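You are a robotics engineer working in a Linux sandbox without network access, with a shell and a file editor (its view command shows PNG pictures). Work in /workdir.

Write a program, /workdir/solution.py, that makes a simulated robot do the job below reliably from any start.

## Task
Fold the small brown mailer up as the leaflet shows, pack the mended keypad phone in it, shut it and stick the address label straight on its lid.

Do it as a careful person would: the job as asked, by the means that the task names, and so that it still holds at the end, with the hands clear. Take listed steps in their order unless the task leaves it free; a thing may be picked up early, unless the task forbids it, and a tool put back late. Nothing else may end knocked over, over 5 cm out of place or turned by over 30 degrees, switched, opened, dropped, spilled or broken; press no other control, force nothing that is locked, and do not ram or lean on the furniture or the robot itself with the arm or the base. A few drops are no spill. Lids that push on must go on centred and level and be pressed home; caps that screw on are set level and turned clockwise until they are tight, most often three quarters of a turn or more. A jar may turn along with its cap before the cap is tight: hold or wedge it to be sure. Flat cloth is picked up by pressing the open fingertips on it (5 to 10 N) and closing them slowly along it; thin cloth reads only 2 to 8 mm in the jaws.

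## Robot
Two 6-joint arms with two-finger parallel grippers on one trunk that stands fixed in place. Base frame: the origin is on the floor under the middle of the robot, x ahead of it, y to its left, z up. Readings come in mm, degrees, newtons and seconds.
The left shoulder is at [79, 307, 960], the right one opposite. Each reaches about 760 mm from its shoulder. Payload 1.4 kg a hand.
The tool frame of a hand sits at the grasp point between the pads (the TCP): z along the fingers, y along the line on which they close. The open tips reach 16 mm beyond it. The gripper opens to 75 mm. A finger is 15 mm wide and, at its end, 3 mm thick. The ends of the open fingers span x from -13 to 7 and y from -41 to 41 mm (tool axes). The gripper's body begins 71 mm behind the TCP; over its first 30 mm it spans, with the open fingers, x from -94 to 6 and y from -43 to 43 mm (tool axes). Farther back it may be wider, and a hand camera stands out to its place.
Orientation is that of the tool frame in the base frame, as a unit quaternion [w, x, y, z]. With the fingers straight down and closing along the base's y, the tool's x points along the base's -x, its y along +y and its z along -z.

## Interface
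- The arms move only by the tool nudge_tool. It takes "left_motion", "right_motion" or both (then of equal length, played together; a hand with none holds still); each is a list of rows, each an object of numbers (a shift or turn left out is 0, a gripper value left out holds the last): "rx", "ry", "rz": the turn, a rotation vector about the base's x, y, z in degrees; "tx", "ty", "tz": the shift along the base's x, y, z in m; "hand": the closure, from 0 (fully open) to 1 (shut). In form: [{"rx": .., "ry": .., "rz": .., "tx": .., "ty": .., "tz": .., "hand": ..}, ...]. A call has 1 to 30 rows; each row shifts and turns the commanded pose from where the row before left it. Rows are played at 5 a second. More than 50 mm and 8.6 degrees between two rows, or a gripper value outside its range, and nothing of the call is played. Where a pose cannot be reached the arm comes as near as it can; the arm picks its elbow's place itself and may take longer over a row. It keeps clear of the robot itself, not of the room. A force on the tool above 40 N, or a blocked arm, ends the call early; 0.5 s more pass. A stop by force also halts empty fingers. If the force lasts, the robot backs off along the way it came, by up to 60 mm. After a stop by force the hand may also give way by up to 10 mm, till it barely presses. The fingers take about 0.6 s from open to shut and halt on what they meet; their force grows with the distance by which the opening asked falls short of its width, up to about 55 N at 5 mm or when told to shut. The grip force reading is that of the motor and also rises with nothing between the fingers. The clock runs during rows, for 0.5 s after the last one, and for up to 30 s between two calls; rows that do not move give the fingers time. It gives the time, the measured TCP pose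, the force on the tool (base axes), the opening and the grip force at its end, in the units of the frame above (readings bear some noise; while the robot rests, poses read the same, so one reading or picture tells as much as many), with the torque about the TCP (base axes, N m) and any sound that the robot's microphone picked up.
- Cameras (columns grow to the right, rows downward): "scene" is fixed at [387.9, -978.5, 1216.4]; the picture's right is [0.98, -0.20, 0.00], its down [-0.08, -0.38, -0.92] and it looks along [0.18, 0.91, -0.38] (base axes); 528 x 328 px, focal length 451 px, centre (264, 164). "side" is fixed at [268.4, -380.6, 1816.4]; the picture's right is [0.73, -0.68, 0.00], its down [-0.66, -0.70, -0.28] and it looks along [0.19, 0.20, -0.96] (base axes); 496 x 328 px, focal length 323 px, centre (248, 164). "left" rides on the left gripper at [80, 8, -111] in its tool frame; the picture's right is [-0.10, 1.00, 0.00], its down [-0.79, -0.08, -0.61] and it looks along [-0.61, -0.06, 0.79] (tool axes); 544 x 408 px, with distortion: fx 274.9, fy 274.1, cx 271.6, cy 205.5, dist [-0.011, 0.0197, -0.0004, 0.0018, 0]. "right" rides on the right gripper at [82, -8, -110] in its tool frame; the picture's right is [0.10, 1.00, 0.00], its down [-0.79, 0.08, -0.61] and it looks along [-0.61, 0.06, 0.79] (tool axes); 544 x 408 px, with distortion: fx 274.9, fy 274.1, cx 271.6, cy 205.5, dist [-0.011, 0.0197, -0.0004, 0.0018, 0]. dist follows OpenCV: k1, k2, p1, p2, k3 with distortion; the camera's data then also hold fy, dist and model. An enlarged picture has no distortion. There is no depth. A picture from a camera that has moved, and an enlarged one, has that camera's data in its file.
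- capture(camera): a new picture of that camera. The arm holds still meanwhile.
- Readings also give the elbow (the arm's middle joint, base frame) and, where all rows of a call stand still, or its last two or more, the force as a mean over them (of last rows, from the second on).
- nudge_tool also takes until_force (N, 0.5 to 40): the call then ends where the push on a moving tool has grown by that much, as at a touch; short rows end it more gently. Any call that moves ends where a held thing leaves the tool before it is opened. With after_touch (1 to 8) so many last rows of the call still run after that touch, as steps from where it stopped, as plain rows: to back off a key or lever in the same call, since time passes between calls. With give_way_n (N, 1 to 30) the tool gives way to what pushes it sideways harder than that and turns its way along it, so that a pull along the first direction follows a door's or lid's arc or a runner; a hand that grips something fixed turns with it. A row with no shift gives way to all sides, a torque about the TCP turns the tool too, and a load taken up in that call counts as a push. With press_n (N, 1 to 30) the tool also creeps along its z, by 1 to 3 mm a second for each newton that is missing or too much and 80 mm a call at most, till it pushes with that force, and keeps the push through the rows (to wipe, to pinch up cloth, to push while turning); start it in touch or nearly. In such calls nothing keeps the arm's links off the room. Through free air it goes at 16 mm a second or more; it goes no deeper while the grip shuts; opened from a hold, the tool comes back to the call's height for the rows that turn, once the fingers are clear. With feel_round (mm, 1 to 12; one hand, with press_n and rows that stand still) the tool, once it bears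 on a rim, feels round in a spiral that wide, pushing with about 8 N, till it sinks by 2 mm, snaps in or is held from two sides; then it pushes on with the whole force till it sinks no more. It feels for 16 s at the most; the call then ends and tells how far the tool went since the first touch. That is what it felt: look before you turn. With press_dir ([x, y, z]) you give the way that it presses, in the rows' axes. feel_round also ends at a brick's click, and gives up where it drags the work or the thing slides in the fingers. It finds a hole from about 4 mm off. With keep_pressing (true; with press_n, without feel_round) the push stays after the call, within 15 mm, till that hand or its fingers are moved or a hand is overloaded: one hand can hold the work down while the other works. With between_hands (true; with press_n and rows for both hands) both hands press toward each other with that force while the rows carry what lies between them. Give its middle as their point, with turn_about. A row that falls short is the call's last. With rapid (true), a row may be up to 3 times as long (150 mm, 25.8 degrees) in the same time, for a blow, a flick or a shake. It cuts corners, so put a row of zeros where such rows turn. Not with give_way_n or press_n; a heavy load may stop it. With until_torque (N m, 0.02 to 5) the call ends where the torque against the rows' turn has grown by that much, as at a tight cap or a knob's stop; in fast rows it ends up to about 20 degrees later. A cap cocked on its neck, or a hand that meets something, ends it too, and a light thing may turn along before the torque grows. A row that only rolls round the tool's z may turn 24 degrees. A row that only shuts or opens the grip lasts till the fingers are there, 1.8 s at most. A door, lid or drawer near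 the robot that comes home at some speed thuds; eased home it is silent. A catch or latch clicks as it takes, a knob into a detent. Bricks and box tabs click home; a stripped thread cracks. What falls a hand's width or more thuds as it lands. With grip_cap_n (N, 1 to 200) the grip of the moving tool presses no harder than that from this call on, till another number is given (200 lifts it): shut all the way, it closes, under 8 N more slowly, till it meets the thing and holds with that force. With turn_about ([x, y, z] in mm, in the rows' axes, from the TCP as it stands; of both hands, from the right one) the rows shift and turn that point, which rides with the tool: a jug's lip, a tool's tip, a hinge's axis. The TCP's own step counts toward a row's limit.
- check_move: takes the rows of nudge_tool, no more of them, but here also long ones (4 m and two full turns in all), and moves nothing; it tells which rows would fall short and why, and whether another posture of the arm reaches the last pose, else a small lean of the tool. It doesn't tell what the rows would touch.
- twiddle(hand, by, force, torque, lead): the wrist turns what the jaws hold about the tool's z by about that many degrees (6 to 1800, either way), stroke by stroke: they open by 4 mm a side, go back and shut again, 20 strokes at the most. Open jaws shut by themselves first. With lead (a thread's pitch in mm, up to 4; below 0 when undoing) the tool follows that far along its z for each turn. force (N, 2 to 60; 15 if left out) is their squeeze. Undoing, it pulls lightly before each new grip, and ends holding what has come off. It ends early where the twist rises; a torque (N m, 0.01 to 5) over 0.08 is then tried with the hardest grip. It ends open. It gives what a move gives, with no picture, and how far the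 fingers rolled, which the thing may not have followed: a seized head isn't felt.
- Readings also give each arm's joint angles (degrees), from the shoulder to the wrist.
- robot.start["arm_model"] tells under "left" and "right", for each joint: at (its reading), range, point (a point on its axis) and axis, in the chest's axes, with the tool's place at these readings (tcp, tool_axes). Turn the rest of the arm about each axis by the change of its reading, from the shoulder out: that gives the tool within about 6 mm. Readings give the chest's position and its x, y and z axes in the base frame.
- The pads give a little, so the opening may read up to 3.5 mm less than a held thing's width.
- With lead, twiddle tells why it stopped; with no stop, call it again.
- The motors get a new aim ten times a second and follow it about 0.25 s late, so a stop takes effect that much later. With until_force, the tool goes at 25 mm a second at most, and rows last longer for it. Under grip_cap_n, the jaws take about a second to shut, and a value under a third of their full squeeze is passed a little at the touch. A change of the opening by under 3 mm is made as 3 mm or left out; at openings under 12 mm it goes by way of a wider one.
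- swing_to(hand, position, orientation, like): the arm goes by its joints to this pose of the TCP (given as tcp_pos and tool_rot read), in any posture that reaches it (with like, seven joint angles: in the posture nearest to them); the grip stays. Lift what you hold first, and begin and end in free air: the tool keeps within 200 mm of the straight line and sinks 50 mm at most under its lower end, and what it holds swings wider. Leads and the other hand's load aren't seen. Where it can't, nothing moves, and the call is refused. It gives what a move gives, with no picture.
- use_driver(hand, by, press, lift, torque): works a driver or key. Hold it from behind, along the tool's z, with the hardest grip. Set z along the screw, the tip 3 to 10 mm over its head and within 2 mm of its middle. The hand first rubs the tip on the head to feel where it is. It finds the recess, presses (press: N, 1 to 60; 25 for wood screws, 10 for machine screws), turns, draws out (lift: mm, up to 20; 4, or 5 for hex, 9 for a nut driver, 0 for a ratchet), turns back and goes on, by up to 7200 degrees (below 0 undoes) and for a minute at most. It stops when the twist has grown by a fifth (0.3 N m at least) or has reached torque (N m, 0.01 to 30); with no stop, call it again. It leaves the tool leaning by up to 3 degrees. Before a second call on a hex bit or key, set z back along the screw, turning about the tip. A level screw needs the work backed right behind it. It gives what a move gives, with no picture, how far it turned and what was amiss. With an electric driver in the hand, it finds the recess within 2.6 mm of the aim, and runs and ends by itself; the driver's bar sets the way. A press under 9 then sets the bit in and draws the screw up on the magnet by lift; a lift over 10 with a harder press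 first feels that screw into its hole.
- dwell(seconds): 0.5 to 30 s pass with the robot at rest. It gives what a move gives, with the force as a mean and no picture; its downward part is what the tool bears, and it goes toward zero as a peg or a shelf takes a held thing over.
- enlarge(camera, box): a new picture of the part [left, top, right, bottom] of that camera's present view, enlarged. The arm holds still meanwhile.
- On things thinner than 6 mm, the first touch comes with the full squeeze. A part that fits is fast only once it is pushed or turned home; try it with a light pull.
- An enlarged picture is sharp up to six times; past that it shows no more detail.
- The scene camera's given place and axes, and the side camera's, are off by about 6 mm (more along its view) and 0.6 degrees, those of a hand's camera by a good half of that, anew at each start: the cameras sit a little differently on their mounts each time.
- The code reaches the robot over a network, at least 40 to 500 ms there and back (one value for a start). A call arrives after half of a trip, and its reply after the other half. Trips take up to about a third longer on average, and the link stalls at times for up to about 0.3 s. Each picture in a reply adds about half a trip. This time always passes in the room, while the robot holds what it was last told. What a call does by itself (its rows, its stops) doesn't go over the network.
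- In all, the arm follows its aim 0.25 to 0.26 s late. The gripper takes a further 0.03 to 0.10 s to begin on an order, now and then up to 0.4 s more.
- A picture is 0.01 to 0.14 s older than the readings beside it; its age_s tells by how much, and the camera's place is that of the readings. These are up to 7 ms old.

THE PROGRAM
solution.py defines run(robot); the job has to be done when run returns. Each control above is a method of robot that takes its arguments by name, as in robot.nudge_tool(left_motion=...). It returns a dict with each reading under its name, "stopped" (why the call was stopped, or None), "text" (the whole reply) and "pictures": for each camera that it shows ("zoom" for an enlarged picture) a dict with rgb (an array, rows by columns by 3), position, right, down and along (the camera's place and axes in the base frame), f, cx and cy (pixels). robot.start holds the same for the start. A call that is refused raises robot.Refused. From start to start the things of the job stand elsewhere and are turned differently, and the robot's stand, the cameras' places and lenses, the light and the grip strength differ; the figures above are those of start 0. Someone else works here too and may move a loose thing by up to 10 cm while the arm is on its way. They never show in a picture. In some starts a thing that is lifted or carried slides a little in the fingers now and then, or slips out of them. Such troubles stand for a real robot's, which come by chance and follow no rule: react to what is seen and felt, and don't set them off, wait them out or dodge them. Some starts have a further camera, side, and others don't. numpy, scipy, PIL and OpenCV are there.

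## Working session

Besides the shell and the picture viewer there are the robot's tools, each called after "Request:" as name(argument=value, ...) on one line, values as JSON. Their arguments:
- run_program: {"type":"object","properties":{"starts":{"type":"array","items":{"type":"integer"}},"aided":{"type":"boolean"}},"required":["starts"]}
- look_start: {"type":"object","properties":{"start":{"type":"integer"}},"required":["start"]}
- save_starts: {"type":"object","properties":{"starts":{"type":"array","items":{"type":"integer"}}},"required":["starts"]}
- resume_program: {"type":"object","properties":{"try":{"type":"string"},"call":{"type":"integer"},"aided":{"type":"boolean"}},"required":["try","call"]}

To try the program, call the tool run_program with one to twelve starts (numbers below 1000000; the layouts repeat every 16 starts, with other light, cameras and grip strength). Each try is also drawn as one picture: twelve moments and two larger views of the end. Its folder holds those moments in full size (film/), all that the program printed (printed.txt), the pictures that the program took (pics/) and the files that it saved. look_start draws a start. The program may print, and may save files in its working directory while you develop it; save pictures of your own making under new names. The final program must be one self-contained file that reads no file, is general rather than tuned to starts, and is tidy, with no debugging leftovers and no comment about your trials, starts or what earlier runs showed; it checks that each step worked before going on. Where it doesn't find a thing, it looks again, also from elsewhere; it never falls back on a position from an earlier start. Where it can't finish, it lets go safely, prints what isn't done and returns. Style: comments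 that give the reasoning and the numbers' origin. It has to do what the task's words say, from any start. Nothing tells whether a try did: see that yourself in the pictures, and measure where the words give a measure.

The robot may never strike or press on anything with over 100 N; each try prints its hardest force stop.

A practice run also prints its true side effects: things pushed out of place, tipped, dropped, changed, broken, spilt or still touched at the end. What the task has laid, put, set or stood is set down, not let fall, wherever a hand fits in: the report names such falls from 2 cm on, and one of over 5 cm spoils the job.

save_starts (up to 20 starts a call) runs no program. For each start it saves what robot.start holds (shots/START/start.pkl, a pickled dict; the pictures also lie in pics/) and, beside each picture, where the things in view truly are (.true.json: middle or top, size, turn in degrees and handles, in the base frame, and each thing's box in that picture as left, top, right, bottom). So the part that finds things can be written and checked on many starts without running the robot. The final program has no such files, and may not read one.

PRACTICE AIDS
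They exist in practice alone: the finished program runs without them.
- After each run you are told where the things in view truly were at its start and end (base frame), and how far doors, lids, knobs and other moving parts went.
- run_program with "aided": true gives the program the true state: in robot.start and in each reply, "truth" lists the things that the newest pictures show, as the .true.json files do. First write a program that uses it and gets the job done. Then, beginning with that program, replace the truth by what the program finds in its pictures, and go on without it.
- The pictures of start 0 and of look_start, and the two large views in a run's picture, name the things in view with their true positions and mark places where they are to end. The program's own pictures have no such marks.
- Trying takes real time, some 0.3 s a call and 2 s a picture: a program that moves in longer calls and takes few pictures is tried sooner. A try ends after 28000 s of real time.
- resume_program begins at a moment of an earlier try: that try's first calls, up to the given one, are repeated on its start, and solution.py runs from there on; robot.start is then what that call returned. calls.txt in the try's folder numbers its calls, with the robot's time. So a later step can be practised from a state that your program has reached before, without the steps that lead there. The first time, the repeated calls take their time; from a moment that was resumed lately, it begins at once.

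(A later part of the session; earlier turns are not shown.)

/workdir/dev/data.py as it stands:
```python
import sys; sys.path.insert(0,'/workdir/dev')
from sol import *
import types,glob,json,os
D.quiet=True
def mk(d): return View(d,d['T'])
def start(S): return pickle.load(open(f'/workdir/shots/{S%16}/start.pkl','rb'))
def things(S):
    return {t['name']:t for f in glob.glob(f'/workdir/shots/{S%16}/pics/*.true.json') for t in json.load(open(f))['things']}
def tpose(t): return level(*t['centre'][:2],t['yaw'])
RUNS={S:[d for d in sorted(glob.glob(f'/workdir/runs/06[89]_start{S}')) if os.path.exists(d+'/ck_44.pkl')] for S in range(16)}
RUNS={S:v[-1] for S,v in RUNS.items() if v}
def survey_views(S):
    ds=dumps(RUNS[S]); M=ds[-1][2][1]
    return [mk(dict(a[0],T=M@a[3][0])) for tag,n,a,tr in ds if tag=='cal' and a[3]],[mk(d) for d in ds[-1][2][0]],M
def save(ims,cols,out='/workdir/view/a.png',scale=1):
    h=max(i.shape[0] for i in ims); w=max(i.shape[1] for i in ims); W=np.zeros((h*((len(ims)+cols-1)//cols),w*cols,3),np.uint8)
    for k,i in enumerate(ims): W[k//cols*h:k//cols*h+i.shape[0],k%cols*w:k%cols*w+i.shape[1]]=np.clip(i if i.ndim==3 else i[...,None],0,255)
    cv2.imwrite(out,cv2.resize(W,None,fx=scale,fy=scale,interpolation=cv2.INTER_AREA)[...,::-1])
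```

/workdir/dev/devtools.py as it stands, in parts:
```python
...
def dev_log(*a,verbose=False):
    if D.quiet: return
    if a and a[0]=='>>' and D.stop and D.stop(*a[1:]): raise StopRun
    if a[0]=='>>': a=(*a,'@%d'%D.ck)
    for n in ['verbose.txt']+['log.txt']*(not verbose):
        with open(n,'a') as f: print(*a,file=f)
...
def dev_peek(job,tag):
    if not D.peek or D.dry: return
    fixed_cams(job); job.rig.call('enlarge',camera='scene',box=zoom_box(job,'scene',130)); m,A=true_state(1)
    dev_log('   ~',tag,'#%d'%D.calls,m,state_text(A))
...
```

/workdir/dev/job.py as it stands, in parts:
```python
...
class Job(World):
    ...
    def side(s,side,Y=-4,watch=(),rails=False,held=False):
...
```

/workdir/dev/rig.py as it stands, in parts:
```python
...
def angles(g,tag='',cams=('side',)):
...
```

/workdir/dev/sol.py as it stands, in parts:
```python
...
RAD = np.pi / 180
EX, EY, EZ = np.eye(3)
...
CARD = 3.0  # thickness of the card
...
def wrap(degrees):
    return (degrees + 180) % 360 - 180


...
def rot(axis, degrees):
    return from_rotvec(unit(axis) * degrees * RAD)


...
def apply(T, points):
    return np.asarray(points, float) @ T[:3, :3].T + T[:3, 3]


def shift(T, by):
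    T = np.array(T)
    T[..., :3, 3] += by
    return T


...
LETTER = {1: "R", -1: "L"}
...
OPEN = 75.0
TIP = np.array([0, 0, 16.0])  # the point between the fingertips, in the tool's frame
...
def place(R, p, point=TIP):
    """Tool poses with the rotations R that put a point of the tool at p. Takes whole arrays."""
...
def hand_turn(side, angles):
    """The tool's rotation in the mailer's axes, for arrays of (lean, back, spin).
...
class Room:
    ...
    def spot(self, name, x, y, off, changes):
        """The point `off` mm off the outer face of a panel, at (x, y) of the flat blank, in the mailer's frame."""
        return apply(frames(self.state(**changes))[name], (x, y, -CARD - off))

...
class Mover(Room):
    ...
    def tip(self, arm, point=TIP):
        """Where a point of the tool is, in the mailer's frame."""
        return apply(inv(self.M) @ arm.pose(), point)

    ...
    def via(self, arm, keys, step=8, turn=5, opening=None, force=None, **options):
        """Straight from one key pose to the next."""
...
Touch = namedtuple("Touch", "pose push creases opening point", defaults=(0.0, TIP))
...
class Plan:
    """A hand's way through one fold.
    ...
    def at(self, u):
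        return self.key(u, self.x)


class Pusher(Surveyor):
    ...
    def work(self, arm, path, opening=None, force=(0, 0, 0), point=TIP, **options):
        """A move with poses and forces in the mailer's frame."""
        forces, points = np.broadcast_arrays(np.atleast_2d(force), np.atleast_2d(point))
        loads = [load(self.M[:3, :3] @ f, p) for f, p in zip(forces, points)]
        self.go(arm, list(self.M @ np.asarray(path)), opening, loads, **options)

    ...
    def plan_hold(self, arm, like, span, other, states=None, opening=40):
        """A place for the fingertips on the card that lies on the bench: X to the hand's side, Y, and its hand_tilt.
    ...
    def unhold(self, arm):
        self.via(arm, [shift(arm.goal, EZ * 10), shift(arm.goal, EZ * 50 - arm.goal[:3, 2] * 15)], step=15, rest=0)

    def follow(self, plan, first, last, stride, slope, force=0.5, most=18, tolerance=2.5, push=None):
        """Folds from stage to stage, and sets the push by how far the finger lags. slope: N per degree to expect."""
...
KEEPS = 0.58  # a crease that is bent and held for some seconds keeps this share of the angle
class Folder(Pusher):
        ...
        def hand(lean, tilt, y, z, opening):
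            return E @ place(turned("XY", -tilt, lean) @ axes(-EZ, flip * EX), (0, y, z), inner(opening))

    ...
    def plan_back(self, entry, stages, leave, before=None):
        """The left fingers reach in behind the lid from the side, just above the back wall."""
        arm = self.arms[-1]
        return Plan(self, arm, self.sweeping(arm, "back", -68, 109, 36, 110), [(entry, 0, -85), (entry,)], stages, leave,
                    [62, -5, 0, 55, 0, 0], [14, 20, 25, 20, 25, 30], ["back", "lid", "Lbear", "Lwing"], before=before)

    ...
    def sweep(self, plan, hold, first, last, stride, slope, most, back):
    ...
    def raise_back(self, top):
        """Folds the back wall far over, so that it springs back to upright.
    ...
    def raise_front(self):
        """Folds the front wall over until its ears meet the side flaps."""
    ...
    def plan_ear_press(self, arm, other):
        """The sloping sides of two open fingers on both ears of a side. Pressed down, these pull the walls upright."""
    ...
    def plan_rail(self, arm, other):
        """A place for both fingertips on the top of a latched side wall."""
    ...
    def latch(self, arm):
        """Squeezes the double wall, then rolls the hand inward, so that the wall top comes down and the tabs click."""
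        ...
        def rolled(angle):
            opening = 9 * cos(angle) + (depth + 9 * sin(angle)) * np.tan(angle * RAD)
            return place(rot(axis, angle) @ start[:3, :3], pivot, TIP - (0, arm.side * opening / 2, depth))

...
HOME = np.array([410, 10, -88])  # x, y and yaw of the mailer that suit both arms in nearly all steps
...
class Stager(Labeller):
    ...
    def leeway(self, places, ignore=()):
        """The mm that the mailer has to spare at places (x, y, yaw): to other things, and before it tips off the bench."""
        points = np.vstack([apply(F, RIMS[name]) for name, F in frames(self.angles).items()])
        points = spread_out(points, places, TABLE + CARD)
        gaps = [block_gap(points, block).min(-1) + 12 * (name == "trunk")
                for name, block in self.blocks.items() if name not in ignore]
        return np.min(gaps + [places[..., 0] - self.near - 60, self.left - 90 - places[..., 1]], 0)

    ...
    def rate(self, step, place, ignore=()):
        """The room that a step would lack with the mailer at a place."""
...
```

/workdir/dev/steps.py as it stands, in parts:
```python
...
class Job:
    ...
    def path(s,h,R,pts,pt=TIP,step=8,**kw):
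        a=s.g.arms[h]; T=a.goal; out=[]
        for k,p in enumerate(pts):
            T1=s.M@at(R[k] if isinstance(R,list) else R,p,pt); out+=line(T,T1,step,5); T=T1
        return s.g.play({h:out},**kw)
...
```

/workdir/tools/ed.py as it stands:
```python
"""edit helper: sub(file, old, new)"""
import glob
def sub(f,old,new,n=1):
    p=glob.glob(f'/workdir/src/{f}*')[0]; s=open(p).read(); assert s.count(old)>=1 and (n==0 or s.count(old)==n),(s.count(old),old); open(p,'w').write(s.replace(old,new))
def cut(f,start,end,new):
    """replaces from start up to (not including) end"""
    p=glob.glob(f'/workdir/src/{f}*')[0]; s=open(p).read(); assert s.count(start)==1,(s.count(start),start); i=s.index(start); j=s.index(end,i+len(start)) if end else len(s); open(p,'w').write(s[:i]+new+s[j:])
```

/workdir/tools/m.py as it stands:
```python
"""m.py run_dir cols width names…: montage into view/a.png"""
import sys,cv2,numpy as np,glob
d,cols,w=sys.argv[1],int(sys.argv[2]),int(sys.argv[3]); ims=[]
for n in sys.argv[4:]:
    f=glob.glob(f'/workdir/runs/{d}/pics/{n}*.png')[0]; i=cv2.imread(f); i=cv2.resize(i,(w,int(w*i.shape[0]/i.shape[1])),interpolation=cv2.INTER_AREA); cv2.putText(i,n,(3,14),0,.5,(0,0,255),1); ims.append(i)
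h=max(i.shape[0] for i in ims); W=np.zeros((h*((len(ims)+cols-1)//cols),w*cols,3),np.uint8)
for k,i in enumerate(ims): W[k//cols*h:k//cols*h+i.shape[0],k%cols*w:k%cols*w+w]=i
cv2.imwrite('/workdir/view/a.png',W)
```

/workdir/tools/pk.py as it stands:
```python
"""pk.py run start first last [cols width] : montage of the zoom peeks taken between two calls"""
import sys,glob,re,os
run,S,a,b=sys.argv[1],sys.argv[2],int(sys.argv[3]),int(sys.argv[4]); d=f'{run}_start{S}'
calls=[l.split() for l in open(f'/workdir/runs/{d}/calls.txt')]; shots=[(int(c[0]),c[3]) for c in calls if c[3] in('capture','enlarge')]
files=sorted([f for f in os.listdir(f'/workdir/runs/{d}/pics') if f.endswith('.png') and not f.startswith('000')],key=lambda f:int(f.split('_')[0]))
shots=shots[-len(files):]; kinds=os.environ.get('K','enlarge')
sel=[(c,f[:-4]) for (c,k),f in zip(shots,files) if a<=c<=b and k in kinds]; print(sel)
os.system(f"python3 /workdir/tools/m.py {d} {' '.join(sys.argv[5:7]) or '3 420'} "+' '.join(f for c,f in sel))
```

View /workdir/view/a.png

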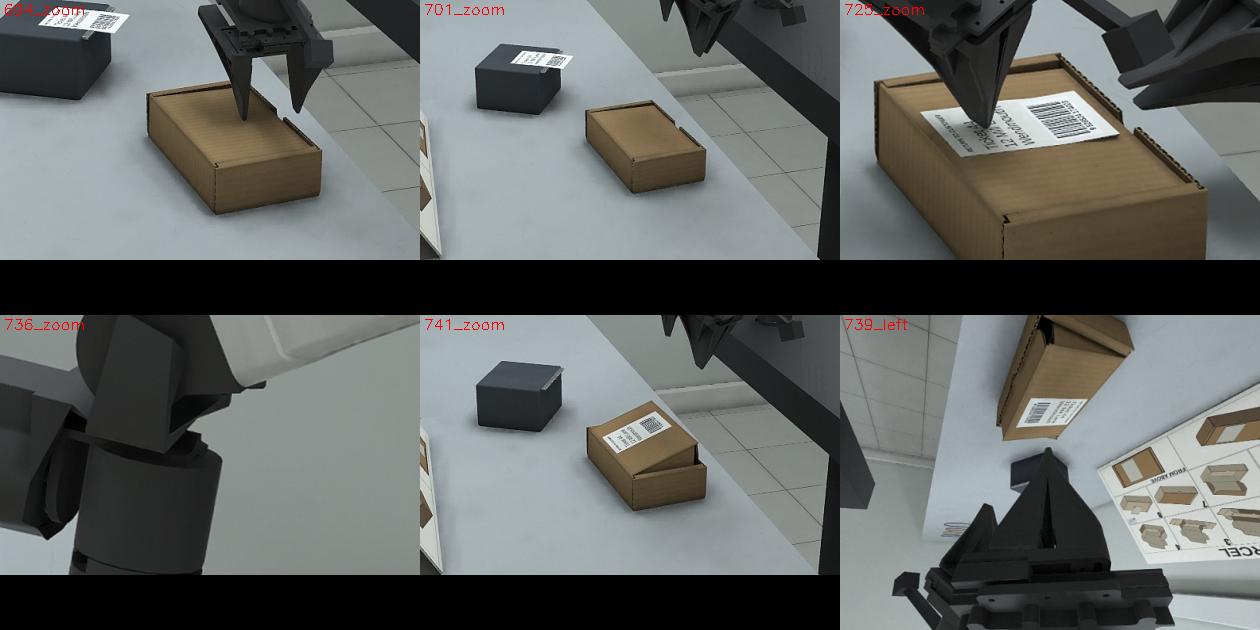

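```bash
cd /workdir; for d in runs/07[1246]_start*; do grep -A1 "press lag" $d/verbose.txt | grep -v "^--" | sed -E 's/(Lin|Rin|Lout|Rout|Ltop|Rtop|Rwing|Lwing)=-?[0-9]+ ?//g' | paste - - | sed "s|^|${d#runs/} |" | cut -c1-200; grep "plan __init__" $d/verbose.txt >/dev/null; done; python3 tools/log.py 076 11 | grep -v "plan viewpoint" | cut -c1-200 | sed -n 12,30p
```

```text
072_start11   press lag [-2.5  1.3  6.3] -0.3863287180305335	   ~ held #449 [392.  20. -90.] Rbear=89 Rfear=85 back=85 front=88
072_start5   press lag [-2.6  1.5  7.7] -1.2142017885809864	   ~ held #388 [408. -20. -80.] Rbear=87 Rfear=87 back=80 front=87
072_start5   press lag [-3.3 -1.  10.6] -1.033298397637612	   ~ held #433 [396. -24. -75.] Lbear=83 Lfear=82 Rbear=83 Rfear=87 back=74 front=84
074_start5   press lag [-0.6  3.7  7.3] -1.3142017885809878	   ~ held #388 [410. -20. -80.] Rbear=86 Rfear=86 back=82 front=89
076_start0   press lag [-1.1  2.6  6.5] -0.7552645086705319	   ~ held #389 [ 410. -114.  -80.] Rbear=76 Rfear=86 back=87 front=90
076_start11   press lag [-2.5  2.1  6.6] -1.146733183623951	   ~ held #418 [404.  13. -86.] Rbear=82 Rfear=83 back=78 front=88
076_start4   press lag [-3.1  1.8  7.9] 1.3166281737267056	   ~ held #383 [420.  13. -96.] Rbear=85 Rfear=83 back=81 front=84
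076_start6   press lag [-2.3  3.4  7.5] 0.7026649033673564	   ~ held #402 [431.   3. -95.] Rbear=84 Rfear=85 back=84 front=82
@190 pinch front: (422 25 -95.) front=26
@204 lift_front: (426 24 -93.) front=42
@223 prop_back: (430 13 -92.) back=42 front=32
@246 raise_back 122: (426 7 -94.) back=71
@266 raise_front: (427 7 -94.) front=84
@291 raise_back 152: (407 10 -87.) back=82
@311 fold_ear 1 back: (407 10 -86.) Rbear=82
@330 fold_ear 1 front: (408 10 -86.) Rfear=82 front=81
@349 fold_ear -1 back: (408 10 -86.) Lbear=82
@368 fold_ear -1 front: (408 10 -86.) Lfear=86
@387 lift_side -1: (408 9 -86.) Lout=42
@413 roll_side -1: !left the tool; !left forearm leant; (291 56 -144.) Lbear=87 Lin=117 Lout=66 Rbear=71 Rwing=-59 back=89 front=84
@462 roll_side -1: station [290.7 55.9 -144 ] inf -> (0.0, ([410, 10, -88])) 1; way 21; !upper arm leant; !left the tool; !thud; (231 88 -77.) 
@477 roll_side -1: station [231.3 88 -77 ] inf -> (0.0, ([410, 10, -88])) 1; way 32; plan shove left trunk -23; plan shove right trunk -23; FAILED neither hand can slide the mailer; (231 88 -77.) 
@486 roll_side -1: station [231.3 88 -77 ] inf -> (0.0, ([410, 10, -88])) 1; way 32; plan shove left trunk -23; plan shove right trunk -23; FAILED neither hand can slide the mailer; (231 88 -77.) 
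@493 roll_side -1: station [231.3 88 -77 ] inf -> (0.0, ([410, 10, -88])) 1; way 32; plan shove left trunk -23; plan shove right trunk -23; FAILED neither hand can slide the mailer; (231 88 -77.)  END
```

```bash
cd /workdir; python3 tools/log.py 076 11 413 413 v | grep -v "plan viewpoint" | cut -c1-250 | tail -32; grep -h "leant" runs/076_start11/verbose.txt | head -3 | cut -c1-420
```

```text
@413 roll_side -1:
  plan __init__ left [12 -1 30] tuck 10 lid 10 Lwing 10
  plan __init__ right [43 5 -80] Rwing 8 Rin 8 Rfear 8
  plan __init__ left [12 -1 30] tuck 10 lid 10 Lwing 10
  plan __init__ right [43 5 -80] Rwing 8 Rin 8 Rfear 8
  press lag [-2.5 2.1 6.6] -1.146733183623951
  ~ held 404 13 -86. back=78 front=88 !left the tool;
  guide 1.0:F0,0 e0,0 w0 | 1.5:F1,-0 e-0,-1 w-0 | 2.0:F1,-0 e-0,-2 w0 | 3.0:F1,-0 e4,-2 w1 | 3.5:F2,-1 e1,-7 w-0 | 4.0:F3,-2 e-3,-9 w-1 | 5.0:F3,-3 e-0,-9 w-1 | 5.5:F4,-4 e-0,-7 w-0 | 6.0:F5,-5 e-1,-4 w-1
  ~ guided 404 13 -86. Lbear=90 Lfear=90 Lin=104 Lout=90 Ltop=24 back=79 front=88
  ~ upright 404 13 -86. Lbear=90 Lfear=90 Lin=123 Lout=90 Ltop=38 Rfear=85 back=79 front=88
  squeezed 8.2 [-90.2 7.7 19.7]
  ~ squeezed 404 13 -86. Lbear=90 Lfear=90 Lin=123 Lout=91 Ltop=56 Rfear=85 front=89
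  roll 6 5.5 600 10.1 [-91.9 7.5 20.4]
  roll 10 8.6 668 11.8 [-91.9 7.9 20.8]
  roll 14 12.3 884 13.9 [-92.6 7.8 20.7]
  roll 18 16.3 1133 16.0 [-93.4 7.8 20.6]
  roll 22 20.6 1392 18.6 [-94.5 7.6 20.1]
  ~ rolled 404 13 -86. Lbear=90 Lfear=90 Lin=111 Lout=91 Ltop=69 Rfear=86 front=89
  roll 26 24.8 1603 21.1 [-95.3 7.6 19.9]
  ~ rolled 404 13 -86. Lbear=90 Lfear=90 Lin=110 Lout=91 Ltop=70 Rfear=85 front=89
  roll 30 28.6 1786 23.6 [-96 7.5 19.6]
  ~ rolled 404 13 -86. Lbear=90 Lfear=90 Lin=109 Lout=91 Ltop=71 Rfear=85 front=89
  roll 34 32.9 1997 26.6 [-97.1 7 19 ]
  ~ rolled 404 13 -86. Lbear=90 Lfear=90 Lin=108 Lout=91 Ltop=73 Rfear=85 front=89
  roll 38 36.7 2164 28.7 [-97 7.2 20.3]
  ~ rolled 404 13 -86. Lbear=90 Lfear=90 Lin=106 Lout=91 Ltop=74 Rfear=85 front=89 !left forearm leant;
  => (291 56 -144.) Lbear=87 Lin=117 Lout=66 Rbear=71 Rwing=-59 back=89 front=84
  note#452 the left forearm leant on something, up to 5 N
  note#463 the left upper arm leant on something, up to 9 N
  note#464 the left upper arm leant on something, up to 16 N | stopped in row 6 (left hand): the held thing left the tool; the commanded pose is now the measured one
```

```bash
cd /workdir; python3 tools/pk.py 076 11 448 462 3 420; grep -E "^ *(44[6-9]|45[0-9]|46[0-6]) " runs/076_start11/calls.txt | cut -c1-150 | tail -30 | awk '{print $1,$3,$4}' | tr '\n' ';'; ls runs/076_start11/film | head -20
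```

```text
[(449, '502_zoom'), (451, '504_zoom'), (461, '514_zoom')]
446 s nudge_tool;447 s enlarge;448 s nudge_tool;449 s enlarge;450 s nudge_tool;451 s enlarge;452 s nudge_tool;453 s nudge_tool;454 s nudge_tool;455 s nudge_tool;456 s nudge_tool;457 s swing_to;458 s swing_to;459 s capture;460 s capture;461 s enlarge;462 s nudge_tool;463 s nudge_tool;464 s nudge_tool;465 s nudge_tool;466 s nudge_tool;00_0s.png
01_38s.png
02_79s.png
03_119s.png
04_175s.png
05_246s.png
06_306s.png
07_424s.png
08_584s.png
09_721s.png
10_846s.png
11_963s.png
```

View /workdir/view/a.png

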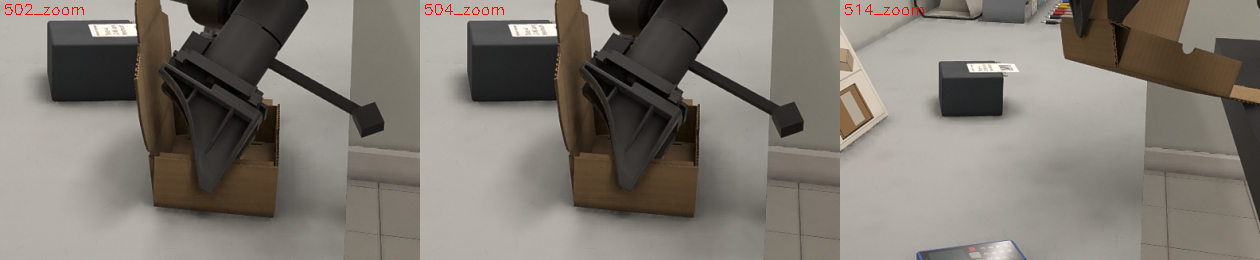

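```bash
cd /workdir; grep -h -B1 "click" runs/07[1246]_start*/verbose.txt | grep -A1 "roll\|rolled\|squeezed" | grep " roll" | awk '{print $2}' | tr '\n' ' '; cat > /tmp/e.py <<'E'
import sys; sys.path.insert(0,'/workdir/tools')
from ed import sub,cut
sub('90','''                if a["back"] < 55:
                    yield "raise_back", (122,), 3
                if a["front"] < 78:  # while the lid still leans back, out of the holding hand's way
                    yield "raise_front", (), 3
                if a["back"] < 79:
                    yield "raise_back", (152,), 3
''','''                if a["back"] < 62:
                    yield "raise_back", (), 3
                if a["front"] < 72:
                    yield "raise_front", (), 3
''')
cut('80','    def raise_back(self, top):','    def raise_front(self):','''    def raise_back(self):
        """Folds the back wall over as far as the lid leaves room for the holding hand. It springs back to 70 degrees."""
        bent, top = min(self.angles["back"], 85) - 5, 122
        plan = self.plan_back(bent, np.linspace(bent, top, 7), [(63, 13), (63, 37, -82, 0, 45)])
        hold = self.plan_hold(self.arms[1], [-38, -24, 38, 40, 45], [15, 6, 12, 30, 45], plan.space, plan.states, 0)
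        yield
        self.sweep(plan, hold._replace(force=18), bent, top, 16, 0.04, 16, (107, 92, 77))
        self.angles["back"] = KEEPS * top

''')
sub('80','''[50, 10, 30, 40, 25, 55], [20, 25, 60, 25, 20, 60]),''','''[52, 10, 30, 40, 25, 55], [10, 20, 50, 20, 20, 50]),''')
sub('80','''[20, 5, 20, 25, 0, 20], [20, 20, 60, 20, 20, 60])}''','''[45, 22, 85, 40, -3, 20], [8, 8, 20, 15, 8, 25])}''')
cut('80','    def plan_ear_press(self','    def plan_rail(self','''    def plan_ear_press(self, arm, other):
        """The sloping sides of two open fingers on both ears of a side. Closing, they drag front and back wall upright."""
        ears, point = [LETTER[arm.side] + name for name in ("fear", "bear")], np.array([-26, 0, -8.4])

        def key(u, x):
            creases = {wall: self.angles[wall] + (91 - self.angles[wall]) * u for wall in ("front", "back")}
            p, q = (self.spot(ear, 127 * arm.side, y, -CARD / 2, creases) for ear, y in zip(ears, (-91.4, 91.4)))
            turn = rot(EX, np.arctan2((q - p)[2], (q - p)[1]) / RAD) @ hand_turn(arm.side, x)
            return Touch(place(turn, (p + q) / 2, point), -EZ, creases, min(np.hypot(*(q - p)[1:]) - 4, OPEN), point)

        return Plan(self, arm, key, [(0, 45), (0, 10)], (0, 0.5, 1), [], [42, 0, -90], [10, 3, 15], ears, other)

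''')
sub('80','''            touches = [hold.at(u) for u in (0, 0.33, 0.66, 1, 1, 1)]
            self.work(holder, [t.pose for t in touches], [t.opening for t in touches],
                      [-14 * share * EZ for share in (0, 0.15, 0.3, 0.5, 0.8, 1)], touches[0].point)
''','''            touches = [hold.at(u) for u in (0, 0, 0, 0, 0, 0.2, 0.4, 0.6, 0.8, 1, 1)]  # friction needs the load first
            self.work(holder, [t.pose for t in touches], [t.opening for t in touches],
                      [-min(14, 3 * k) * EZ for k in range(len(touches))], touches[0].point)
''')
sub('80','''        self.latch(arm)
        self.angles.update(zip(names, (90, 78, 101, 90, 90)), front=90, back=89)
        self.unhold(holder)
''','''        if self.latch(arm):
            self.angles.update(zip(names, (90, 80, 99, 90, 90)), front=89, back=89)
        else:
            self.angles.update(zip(names, (60, 35, 75)))
        self.unhold(holder)
''')
sub('80','''the tabs click."""
        (x, y''','''the tabs click.

        Tells whether they did.
        """
        (x, y''')
sub('80','for aim in range(6, 39, 4):','for aim in range(6, 31, 4):')
sub('80','''            if "click" in self.rig.heard:
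                break
''','''            clicked = "click" in self.rig.heard
            if clicked:
                break
''')
sub('80','''        self.via(arm, [rolled(angle / 2), start], opening=[arm.width + 10, 45], rest=0)
        self.via(arm, [shift(arm.goal, 55 * EZ)], step=14, rest=0)
''','''        wide, high = (45, 55) if clicked else (OPEN, 95)  # a wall that springs open again must not hang on the fingers
        self.via(arm, [rolled(angle / 2), start], opening=[arm.width + 10, wide], rest=0)
        self.via(arm, [shift(arm.goal, high * EZ)], step=14, rest=0)
        return clicked
''')
sub('85','last=142, rest=82','last=150, rest=86')
sub('85','''        for first, last, down in ((5, 20, 3.2), (20, 40, 2.4), (40, 61, 2.5)):
            self.work(arm, [plan.at(u).pose for u in np.linspace(first, last, 5)[1:]], None, -down * EZ)
            dev_log("  swung", self.tip(arm) - apply(plan.at(last).pose, TIP), arm.width, verbose=True)  #DEV
            dev_peek(self, "swung")  #DEV
''','''        self.work(arm, [plan.at(u).pose for u in np.linspace(5, 17, 4)[1:]], None, -3.2 * EZ)
        dev_peek(self, "swung")  #DEV
        # The hand turns no faster than the lid comes down: an overfolded tuck would not press on the front wall.
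        self.follow(plan, 17, 61, 8, 0, 2.6, most=10, tolerance=4)
''')
sub('88','''            astray = np.linalg.norm([p[0] - HOME[0], wrap(p[2] - HOME[2]) * 2.5])
            return (max(0, astray - 25) / 4 + max(0, 8 - self.leeway(p, ignore)) + self.rate(step, p, ignore)
                    if astray < 130 else np.inf)
''','''            x, y, yaw = p - HOME
            astray = np.linalg.norm([x, y / 2.5, wrap(yaw - y / 10) * 2.5])  # off the middle, it turns to face the robot
            return (max(0, astray - 18) / 3 + max(0, 8 - self.leeway(p, ignore)) + self.rate(step, p, ignore)
                    if astray < 130 else np.inf)
''')
sub('88','''        cost = np.linalg.norm((places - HOME) * (1, 0.4, 2), axis=1) + 8 * np.maximum(0, 25 - self.leeway(places, ["phone"]))
''','''        cost = np.linalg.norm((places - HOME) * (1, 0.4, 2.5), axis=1)
        places[:, 2] += (places[:, 1] - HOME[1]) // 10
        cost += 8 * np.maximum(0, 25 - self.leeway(places, ["phone"]))
''')
E
python3 /tmp/e.py; cat src/55_things.py | sed -n 1,62p; cat tools/dry.sh; cat dev/fake.py | head -70
```

```text
14 14 6 6 14 14 14 

# ---------------------------------------------------------------------------------------------------- other things
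# Sizes as measured in calibrated pictures; the leaflet is an A3 board that leans back on a stand.
PHONE = np.array([112, 48, 17.0])
FEEDER = np.array([120, 118, 75.0])
LABEL = np.array([60, 90.0])
LABEL_OUT = 38  # the label's middle lies this far in front of the feeder's
LEAFLET = np.array([420, 297.0])
LEAFLET_SLOPE = 60


def mosaic(views, image, grid):
    """The median of what the views show at the points of a grid; only what truly lies there is sharp in it."""
    layers = []
    for view in views:
        pixels = view.project(grid)
        layers.append(np.where(view.inside(pixels) & (view.sample(view.hidden, pixels) < 0.1),
                               view.sample(image(view), pixels), np.nan))
    layers, count = np.sort(layers, 0), np.isfinite(layers).sum(0)
    return np.take_along_axis(layers, np.maximum(count - 1, 0)[None] // 2, 0)[0]


def find_bench(views, M):
    """The bench's near edge (x) and left edge (y), and the pose of the leaflet's foot (None if it is not seen).

    The bench is square to the robot. It is the coolest grey in sight; floor, walls and paper are all warmer.
    """
    grid = ground_grid((550, 50), (400, 550), TABLE, 4)
    warm = cv2.medianBlur(np.float32(np.nan_to_num(mosaic(views, lambda view: view.warmth, grid), nan=-1)), 3)
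    known = (warm > -0.1) & (BLANK_SHAPE.distance(apply(inv(M), grid)) > 6)
    bench = np.clip((0.03 - warm) / 0.02, -1, 1) * known
    xs, ys = grid[0, :, 0], grid[:, 0, 1]
    # The corner that has the most bench beyond it and to its right.
    covered = np.cumsum(np.cumsum(bench[:, xs < 620][:, ::-1], 1)[:, ::-1], 0)
    j, i = np.unravel_index(covered.argmax(), covered.shape)
    near, left = xs[i], ys[j]
    paper = -bench * ((grid[..., 0] > near + 250) & (grid[..., 1] < left))
    foot, score = match_shape(paper, grid, rectangle(LEAFLET[0], 40) + (0, 20), range(-120, -59, 2), 24)
    return near, left, foot if score > 0.3 else None


def blue_patches(view):
    """The outlines of blue things. The phone is blue all round its dark face, so their hulls show all of it."""
    blue = np.uint8((view.warmth < -0.35) & (view.rgb[..., 2] > 30))
    contours = cv2.findContours(cv2.morphologyEx(blue, cv2.MORPH_CLOSE, np.ones((9, 9))), cv2.RETR_EXTERNAL,
                                cv2.CHAIN_APPROX_SIMPLE)[0]
    return [hull for hull in map(cv2.convexHull, contours) if cv2.contourArea(hull) > 80]


def find_phone(views, floor=TABLE):
    """The pose of the middle of the phone's underside, or None. Fits a box with round corners to its silhouettes."""
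    grid, patches, evidence = ground_grid((470, 0), (330, 520), floor + PHONE[2], 4), [], 0
    for view in views:
        patches.append(blue_patches(view))
        filled = cv2.drawContours(np.zeros_like(view.light), patches[-1], -1, 1.0, cv2.FILLED)
        evidence = evidence + view.seen_from_above(filled - (1 - filled) * (1 - view.hidden), grid)
    rough, score = match_shape(np.clip(evidence, -1, 1), grid, rectangle(*PHONE[:2]), range(-90, 90, 6), 16)
    if score < 0.4:
        return None
    corners = np.vstack([rectangle(*(PHONE[:2] - cut)) for cut in ((0, 12), (3.5, 3.5), (12, 0))])
    corners = np.vstack([lifted(corners, 2), lifted(corners, PHONE[2] - 1)])
#!/bin/bash
for S in "$@"; do ( mkdir -p /workdir/runs/dry_start$S; cd /workdir/runs/dry_start$S; python3 /workdir/dev/fake.py $S 2>&1 | tail -4 ) & [ $(jobs -r | wc -l) -ge 2 ] && wait -n; done; wait
for S in "$@"; do echo "S$S: $(grep -c '>>' /workdir/runs/dry_start$S/log.txt) steps, last $(grep '>>' /workdir/runs/dry_start$S/log.txt | tail -1)"; python3 /workdir/tools/log.py dry $S | grep 'station\|FAIL\|route' | sed 's/@0 //; s/plan [a-zA-Z_ ]*-[0-9]*;//g' | cut -c1-150 | head -${N:-8}; done
"""Dry run: a perfect robot, and a look that takes every step as done."""
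import sys; sys.path.insert(0,'/workdir/dev')
from data import *
import sol
class Fake:
    class Refused(Exception): pass
    def __init__(s,S): s.start=start(S); s.w={'left':75.,'right':75.}; s.job=None; s.t=0; s.thing=3.; s.rows=0
    def reply(s):
        r={'stopped':None,'text':'heard: click','t':s.t}
        for a in s.job.arms.values():
            q=getattr(a,'goal_q',a.q); T=a.chain.forward(q); x,y,z,w=Rotation.from_matrix(T[:3,:3]).as_quat()
            r.update({a.name+'_tcp_pos':T[:3,3],a.name+'_tool_rot':[w,x,y,z],a.name+'_joint angles':np.insert(np.degrees(q),2,0),a.name+'_width':s.w[a.name]})
        return r
    def nudge_tool(s,**k):
        names=[f.name for f in traceback.extract_stack()]
        for h in s.w:
            if h+'_motion' in k:
                rows=k[h+'_motion']; assert 1<=len(rows)<=30 and all(np.isfinite(list(r.values())).all() for r in rows); n=len(rows)
                s.w[h]=max(75*(1-rows[-1]['hand']),48 if 'carry_phone' in names else 66*(s.w[h]>70 and k.get('grip_cap_n')==6))
        s.t+=n*.2+.5; return s.reply()
    def dwell(s,seconds): s.t+=seconds; return s.reply()
    def swing_to(s,**k): return s.reply()
    def capture(s,camera): return {'pictures':{camera:s.start['pictures'][camera]}}
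    def enlarge(s,camera,box): return {'pictures':{'zoom':s.start['pictures'][camera]}}
def dry(S,near=None):
    r=Fake(S); j=Job(r); r.job=j; th=things(S); D.dry=True; D.quiet=False
    j.M=tpose(th['small brown mailer']); P=tpose(th['mended keypad phone']); P[2,3]=740; j.note_phone(P); L=tpose(th['address label']); L[2,3]=815; j.note_label(L)
    j.near,j.left,*f=BENCH[S%16]; j.blocks["leaflet"]=(level(*f,740)@about((0,0,0),EX,60)@pose(None,(0,LEAFLET[1]/2,-40)),np.r_[LEAFLET/2,40])
    for a in j.arms.values(): a.learn=lambda:None
    return j
BENCH={1:(262,300,700,-50,-90),2:(182,344,603,5,-104),3:(174,248,634,-89,-98),4:(290,396,722,-23,-94),5:(286,308,726,-1,-98),6:(326,352,774,47,-88),8:(330,404,810,7,-86),9:(270,448,686,93,-94),11:(282,392,734,65,-92),12:(278,348,718,62,-84),13:(226,400,670,83,-86),15:(278,392,742,-48,-100)}
sol.dev_look=lambda job,views: sol.dev_log('[%s]'%clock(),xy_yaw(job.M).round(),state_text(job.angles))
sol.find_phone=lambda *a: None
sol.find_label=lambda *a: D.job.label
sol.fit_label=lambda v,m,x,*a: (np.array(x),1)
if __name__=='__main__':
    for f in ('log.txt','verbose.txt'): open(f,'w')
    D.job=j=dry(int(sys.argv[1])); j.park(); j.finish()
```

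```bash
cd /workdir; grep -h "phone width" runs/07[246]_start*/verbose.txt | cut -c1-80; sed -n 62,126p src/55_things.py; cat src/86_label.py
```

```text
  phone width 47.7 [  -0.1   -0.2 -179.9]
  phone width 47.7 [-0.7 -1.1  0.4]
  phone width 47.9 [  0.9   0.9 179.7]
  phone width 47.7 [  -0.1    0.  -180. ]
  phone width 47.7 [-0.1 -0.3 -0.3]
  phone width 50.2 [  -1.2   -2.  -180.5]
  phone width 47.8 [-0.9 -0.3  0.2]
  phone width 47.8 [5.4 5.7 1.3]
  phone width 48.1 [-0.7  2.   0.4]
    corners = np.vstack([lifted(corners, 2), lifted(corners, PHONE[2] - 1)])
    directions, extents = np.array([(cos(a), sin(a)) for a in range(0, 360, 15)]), []
    for view, hulls in zip(views, patches):
        middle = view.project(rough[:3, 3]).tolist()
        for hull in (h[:, 0] + 0.5 for h in hulls if cv2.pointPolygonTest(h, middle, False) > 0):
            farthest = hull[(hull @ directions.T).argmax(0)]
            free = view.inside(farthest) & (view.sample(view.hidden, farthest + 4 * directions) < 0.1)
            extents.append((view, directions[free], (farthest * directions).sum(1)[free]))
    if sum(len(extent) for _, _, extent in extents) < 12:
        return None

    def misfit(x):  # x[3] lets the blur of the pictures widen all silhouettes alike
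        points = apply(level(*x[:3], floor), corners)
        return np.concatenate([(view.project(points) @ ways.T).max(0) + x[3] - extent for view, ways, extent in extents])

    return level(*least_squares(misfit, [*xy_yaw(rough), 0], loss="cauchy", f_scale=0.7).x[:3], floor)


def unprinted(view, pixels):
    """The brightness with the label's print closed over."""
    return cv2.morphologyEx(view.light, cv2.MORPH_CLOSE, np.ones((pixels, pixels)))


def whiteness(view):
    """+1 on the label, about 0 on the bench, and -1 on the dark feeder."""
    bench = np.median(view.light[(np.abs(view.warmth) < 0.03) & (view.light > 90)])
    return np.interp(unprinted(view, 9) / min(bench, 195), (0.45, 1, 1.2), (-1, 0, 1)) * (view.warmth < 0.08)


def fit_label(views, make, x, spread, reaches=(10, 6, 4, 3)):
    """Moves the label's outline make(x) onto its edges in the pictures; `spread` is how well x is known already.

    Gives x and the share of the outline that was found where the fit has it.
    """
    (points, along), start = edge_samples(rectangle(*LABEL), 3), np.r_[x, 0.0]
    images = [unprinted(view, 7) for view in views]
    x = start  # its last number lets the blur of the pictures widen the outline
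    for reach in reaches:
        L, edges = make(x[:-1]), []
        for view, image in zip(views, images):
            found, normal, height = view.edges(image, apply(L, points), along @ L[:3, :3].T, reach, past_dark=True)
            edges.append((view, points[height > 12], found[height > 12], normal[height > 12]))

        def misfit(x):
            return np.concatenate([((view.project(apply(make(x[:-1]), p)) - found) * normal).sum(1) + x[-1]
                                   for view, p, found, normal in edges] + [(x - start) / np.r_[spread, 0.3] * 0.5])

        fit = least_squares(misfit, x, loss="cauchy", f_scale=reach / 6)
        x = fit.x
    return x[:-1], (np.abs(fit.fun[:-len(x)]) < 1.5).sum() / len(points) / len(views)


def find_label(views):
    """The pose of the label on its feeder, or None. Its free end (-Y) points roughly at the robot."""
    top = TABLE + FEEDER[2]
    grid, corners = ground_grid((470, 0), (330, 560), top, 3), lifted(rectangle(*LABEL))
    evidence = sum(view.seen_from_above(whiteness(view), grid) for view in views)
    rough, score = match_shape(np.clip(evidence / min(2, len(views)), -1, 1), grid, rectangle(*LABEL), range(-150, -29, 4), 12)
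    views = [view for view in views if view.inside(view.project(apply(rough, corners))).all()
             and view.sample(whiteness(view), view.project(apply(rough, 0.8 * corners))).min() > 0]
    if score < 0.4 or not views:
        return None
    x, share = fit_label(views, lambda x: level(*x), [*xy_yaw(rough), top], [20, 20, 10, 2])
    dev_log("  label", x, round(score, 2), round(share, 2), len(views), verbose=True)  #DEV
    return level(*x) if share > 0.35 else None


# ---------------------------------------------------------------------------------------------------- the label
LABEL_PLACE = pose(None, (18, 1, LID_TOP))  # on the lid, as the leaflet draws it
LABEL_GRIP = np.array([0, 11 - LABEL[1] / 2, 0])  # the fingertips reach 11 mm in; the label overhangs by 25
DROOP = 6  # degrees that the label hangs lower than the fingers point


def label_grip(x, back=0, up=0):
    """The tool's pose at a level label, for x: its pitch, its yaw, and the side that the camera is on."""
    yaw = turned("ZX", x[..., 1], 0)
    return place(yaw @ hand_turn(1, vector(0, x[..., 0], np.where(x[..., 2] < 0, -90, 90))), LABEL_GRIP - yaw @ EY * back + EZ * up)


class Labeller(Packer):
    def stick_label(self):
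        """One grip has to do for peeling the label off its feeder and for laying it on the lid."""
        arm = self.arms[1 if self.label[1, 3] < 60 else -1]
        helper, blocks = self.arms[-arm.side], self.blocks

        def make(x):
            return np.stack([inv(self.M) @ self.label @ label_grip(x, *key) for key in ((45, 50), (8, 3), (-10, 90))]
                            + [LABEL_PLACE @ label_grip(x, *key) for key in ((-15, 85), (0, 10), (45, 45))], 1)

        self.blocks = {name: block for name, block in blocks.items() if name != "label"}
        try:
            path, x = self.best(arm, make, [57, 0, 0], [14, 50, 1], 20, touch=["lid"], pull=12)
        finally:
            self.blocks = blocks
        press = self.best(helper, lambda x: LABEL_PLACE @ place(hand_turn(helper.side, x[:, 2:]), lifted(x[:, :2]))[:, None],
                          [0, 20, 25, -5, 60], [18, 14, 30, 30, 70], 0, touch=["lid"], other=swept(arm, self.M @ path[4:], 20))[0][0]
        yield
        self.peel(arm, x)
        self.lay(arm, x, Hold(helper, press, 0, 6))
        self.dab(helper)

    def peel(self, arm, x):
        self.travel(arm, self.label @ label_grip(x, 45, 50), 26, cap=20, rest=2)
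        seen = find_label([self.picture(arm)])
        dev_log("  close-up", None if seen is None else diff(seen, self.label) * (1, 1, 1, 57, 57, 57))  #DEV
        if seen is None or np.linalg.norm(seen[:3, 3] - self.label[:3, 3]) > 20:
            raise Failed("the label is not where it was")
        self.via(arm, [seen @ label_grip(x, *key) for key in ((36, 18), (16, 6), (0, 0))], step=7, free=True)
        self.exact(arm)
        self.stay(arm, 8, 0)
        dev_label(self, "gripped")  #DEV
        self.via(arm, [seen @ label_grip(x, *key) for key in ((0, 25), (-5, 45), (-10, 70), (-10, 100))], step=4)
        del self.blocks["label"]
        dev_label(self, "peeled")  #DEV

    def lay(self, arm, x, press):
        """Sets the label's far end on the lid, lowers the rest, and lets go while the other hand presses on it."""
        ahead, slope = rot(EZ, x[1]) @ EY, 90 - x[0] + DROOP
        far = LABEL_GRIP + ahead * ((lifted(rectangle(*LABEL)) - LABEL_GRIP) @ ahead).max()

        def sloping(angle, up=0):  # the label, tipped about its far end
            return shift(self.M @ LABEL_PLACE @ about(far, np.cross(EZ, ahead), angle), EZ * up)

        held = inv(label_grip(x)) @ about(LABEL_GRIP, np.cross(EZ, ahead), slope)
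        self.travel(arm, sloping(slope, 35) @ inv(held))
        held = self.label_in_hand(arm, held)
        T = sloping(slope, 2) @ inv(held)
        grip = apply(inv(held), TIP)
        self.via(arm, [shift(T, 5 * EZ)], free=True)
        self.exact(arm)
        dev_label(self, "over")  #DEV
        path = [place(T[:3, :3], apply(sloping(angle, 2), grip)) for angle in np.linspace(slope, 6, 4)]
        self.via(arm, path, step=4)
        dev_label(self, "laid")  #DEV
        self.hold(press)
        back = self.M[:3, :3] @ -ahead
        self.stay(arm, 3, 14)
        self.via(arm, [shift(path[-1], 30 * back)], step=3, rest=0)
        dev_label(self, "let go")  #DEV
        self.via(arm, [shift(path[-1], 45 * back + 45 * EZ)], step=12, rest=0)
        self.unhold(press.arm)
        self.travel(arm, self.parking(arm.side), 0, rest=0)

    def label_in_hand(self, arm, held):
        """The label's pose in the tool's frame, as the other hand sees it."""
        helper, L = self.arms[-arm.side], arm.pose() @ held

        def make(x):
            return L @ pose(from_rotvec(x[3:] * RAD), x[:3])

        for like in ([15, 95, 230], [30, 70, 260]):
            self.travel(helper, self.viewpoint(helper, L[:3, 3], like, self.standing(arm)), 0, rest=2)
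            x, share = fit_label([self.picture(helper)], make, np.zeros(6), [5, 5, 3, 4, 2, 6], (16, 10, 6, 4, 3))
            dev_log("  in hand", x, round(share, 2))  #DEV
            if share > 0.5:
                return inv(arm.pose()) @ make(x)
        raise Failed("the label is not in the hand")

    def dab(self, arm):
        """Presses the label on all over, from the end that stuck first. Wiping would drag the light parcel along."""
        def make(x):
            return LABEL_PLACE @ place(hand_turn(arm.side, vector(0, x[:, :1], 0)), [(0, 36, 0), (0, -37, 0)])

        ends = self.best(arm, make, [10], [20], 46, touch=["lid"])[0]
        self.travel(arm, self.M @ shift(ends[0], 40 * EZ), 16, cap=20, rest=0)
        self.via(arm, [self.M @ shift(ends[0], 12 * EZ)], step=14, free=True)
        spots = np.linspace(*ends, 5)
        for opening, row in ((16, spots), (46, spots[::-1])):
            self.work(arm, [shift(T, up * EZ) for T in row for up in (12, 5, 1, 0, 0, 0, 12)], opening,
                      [-force * EZ for T in row for force in (0, 0, 3, 7, 7, 7, 0)], rest=0)
        dev_label(self, "dabbed")  #DEV
        self.unhold(arm)
```

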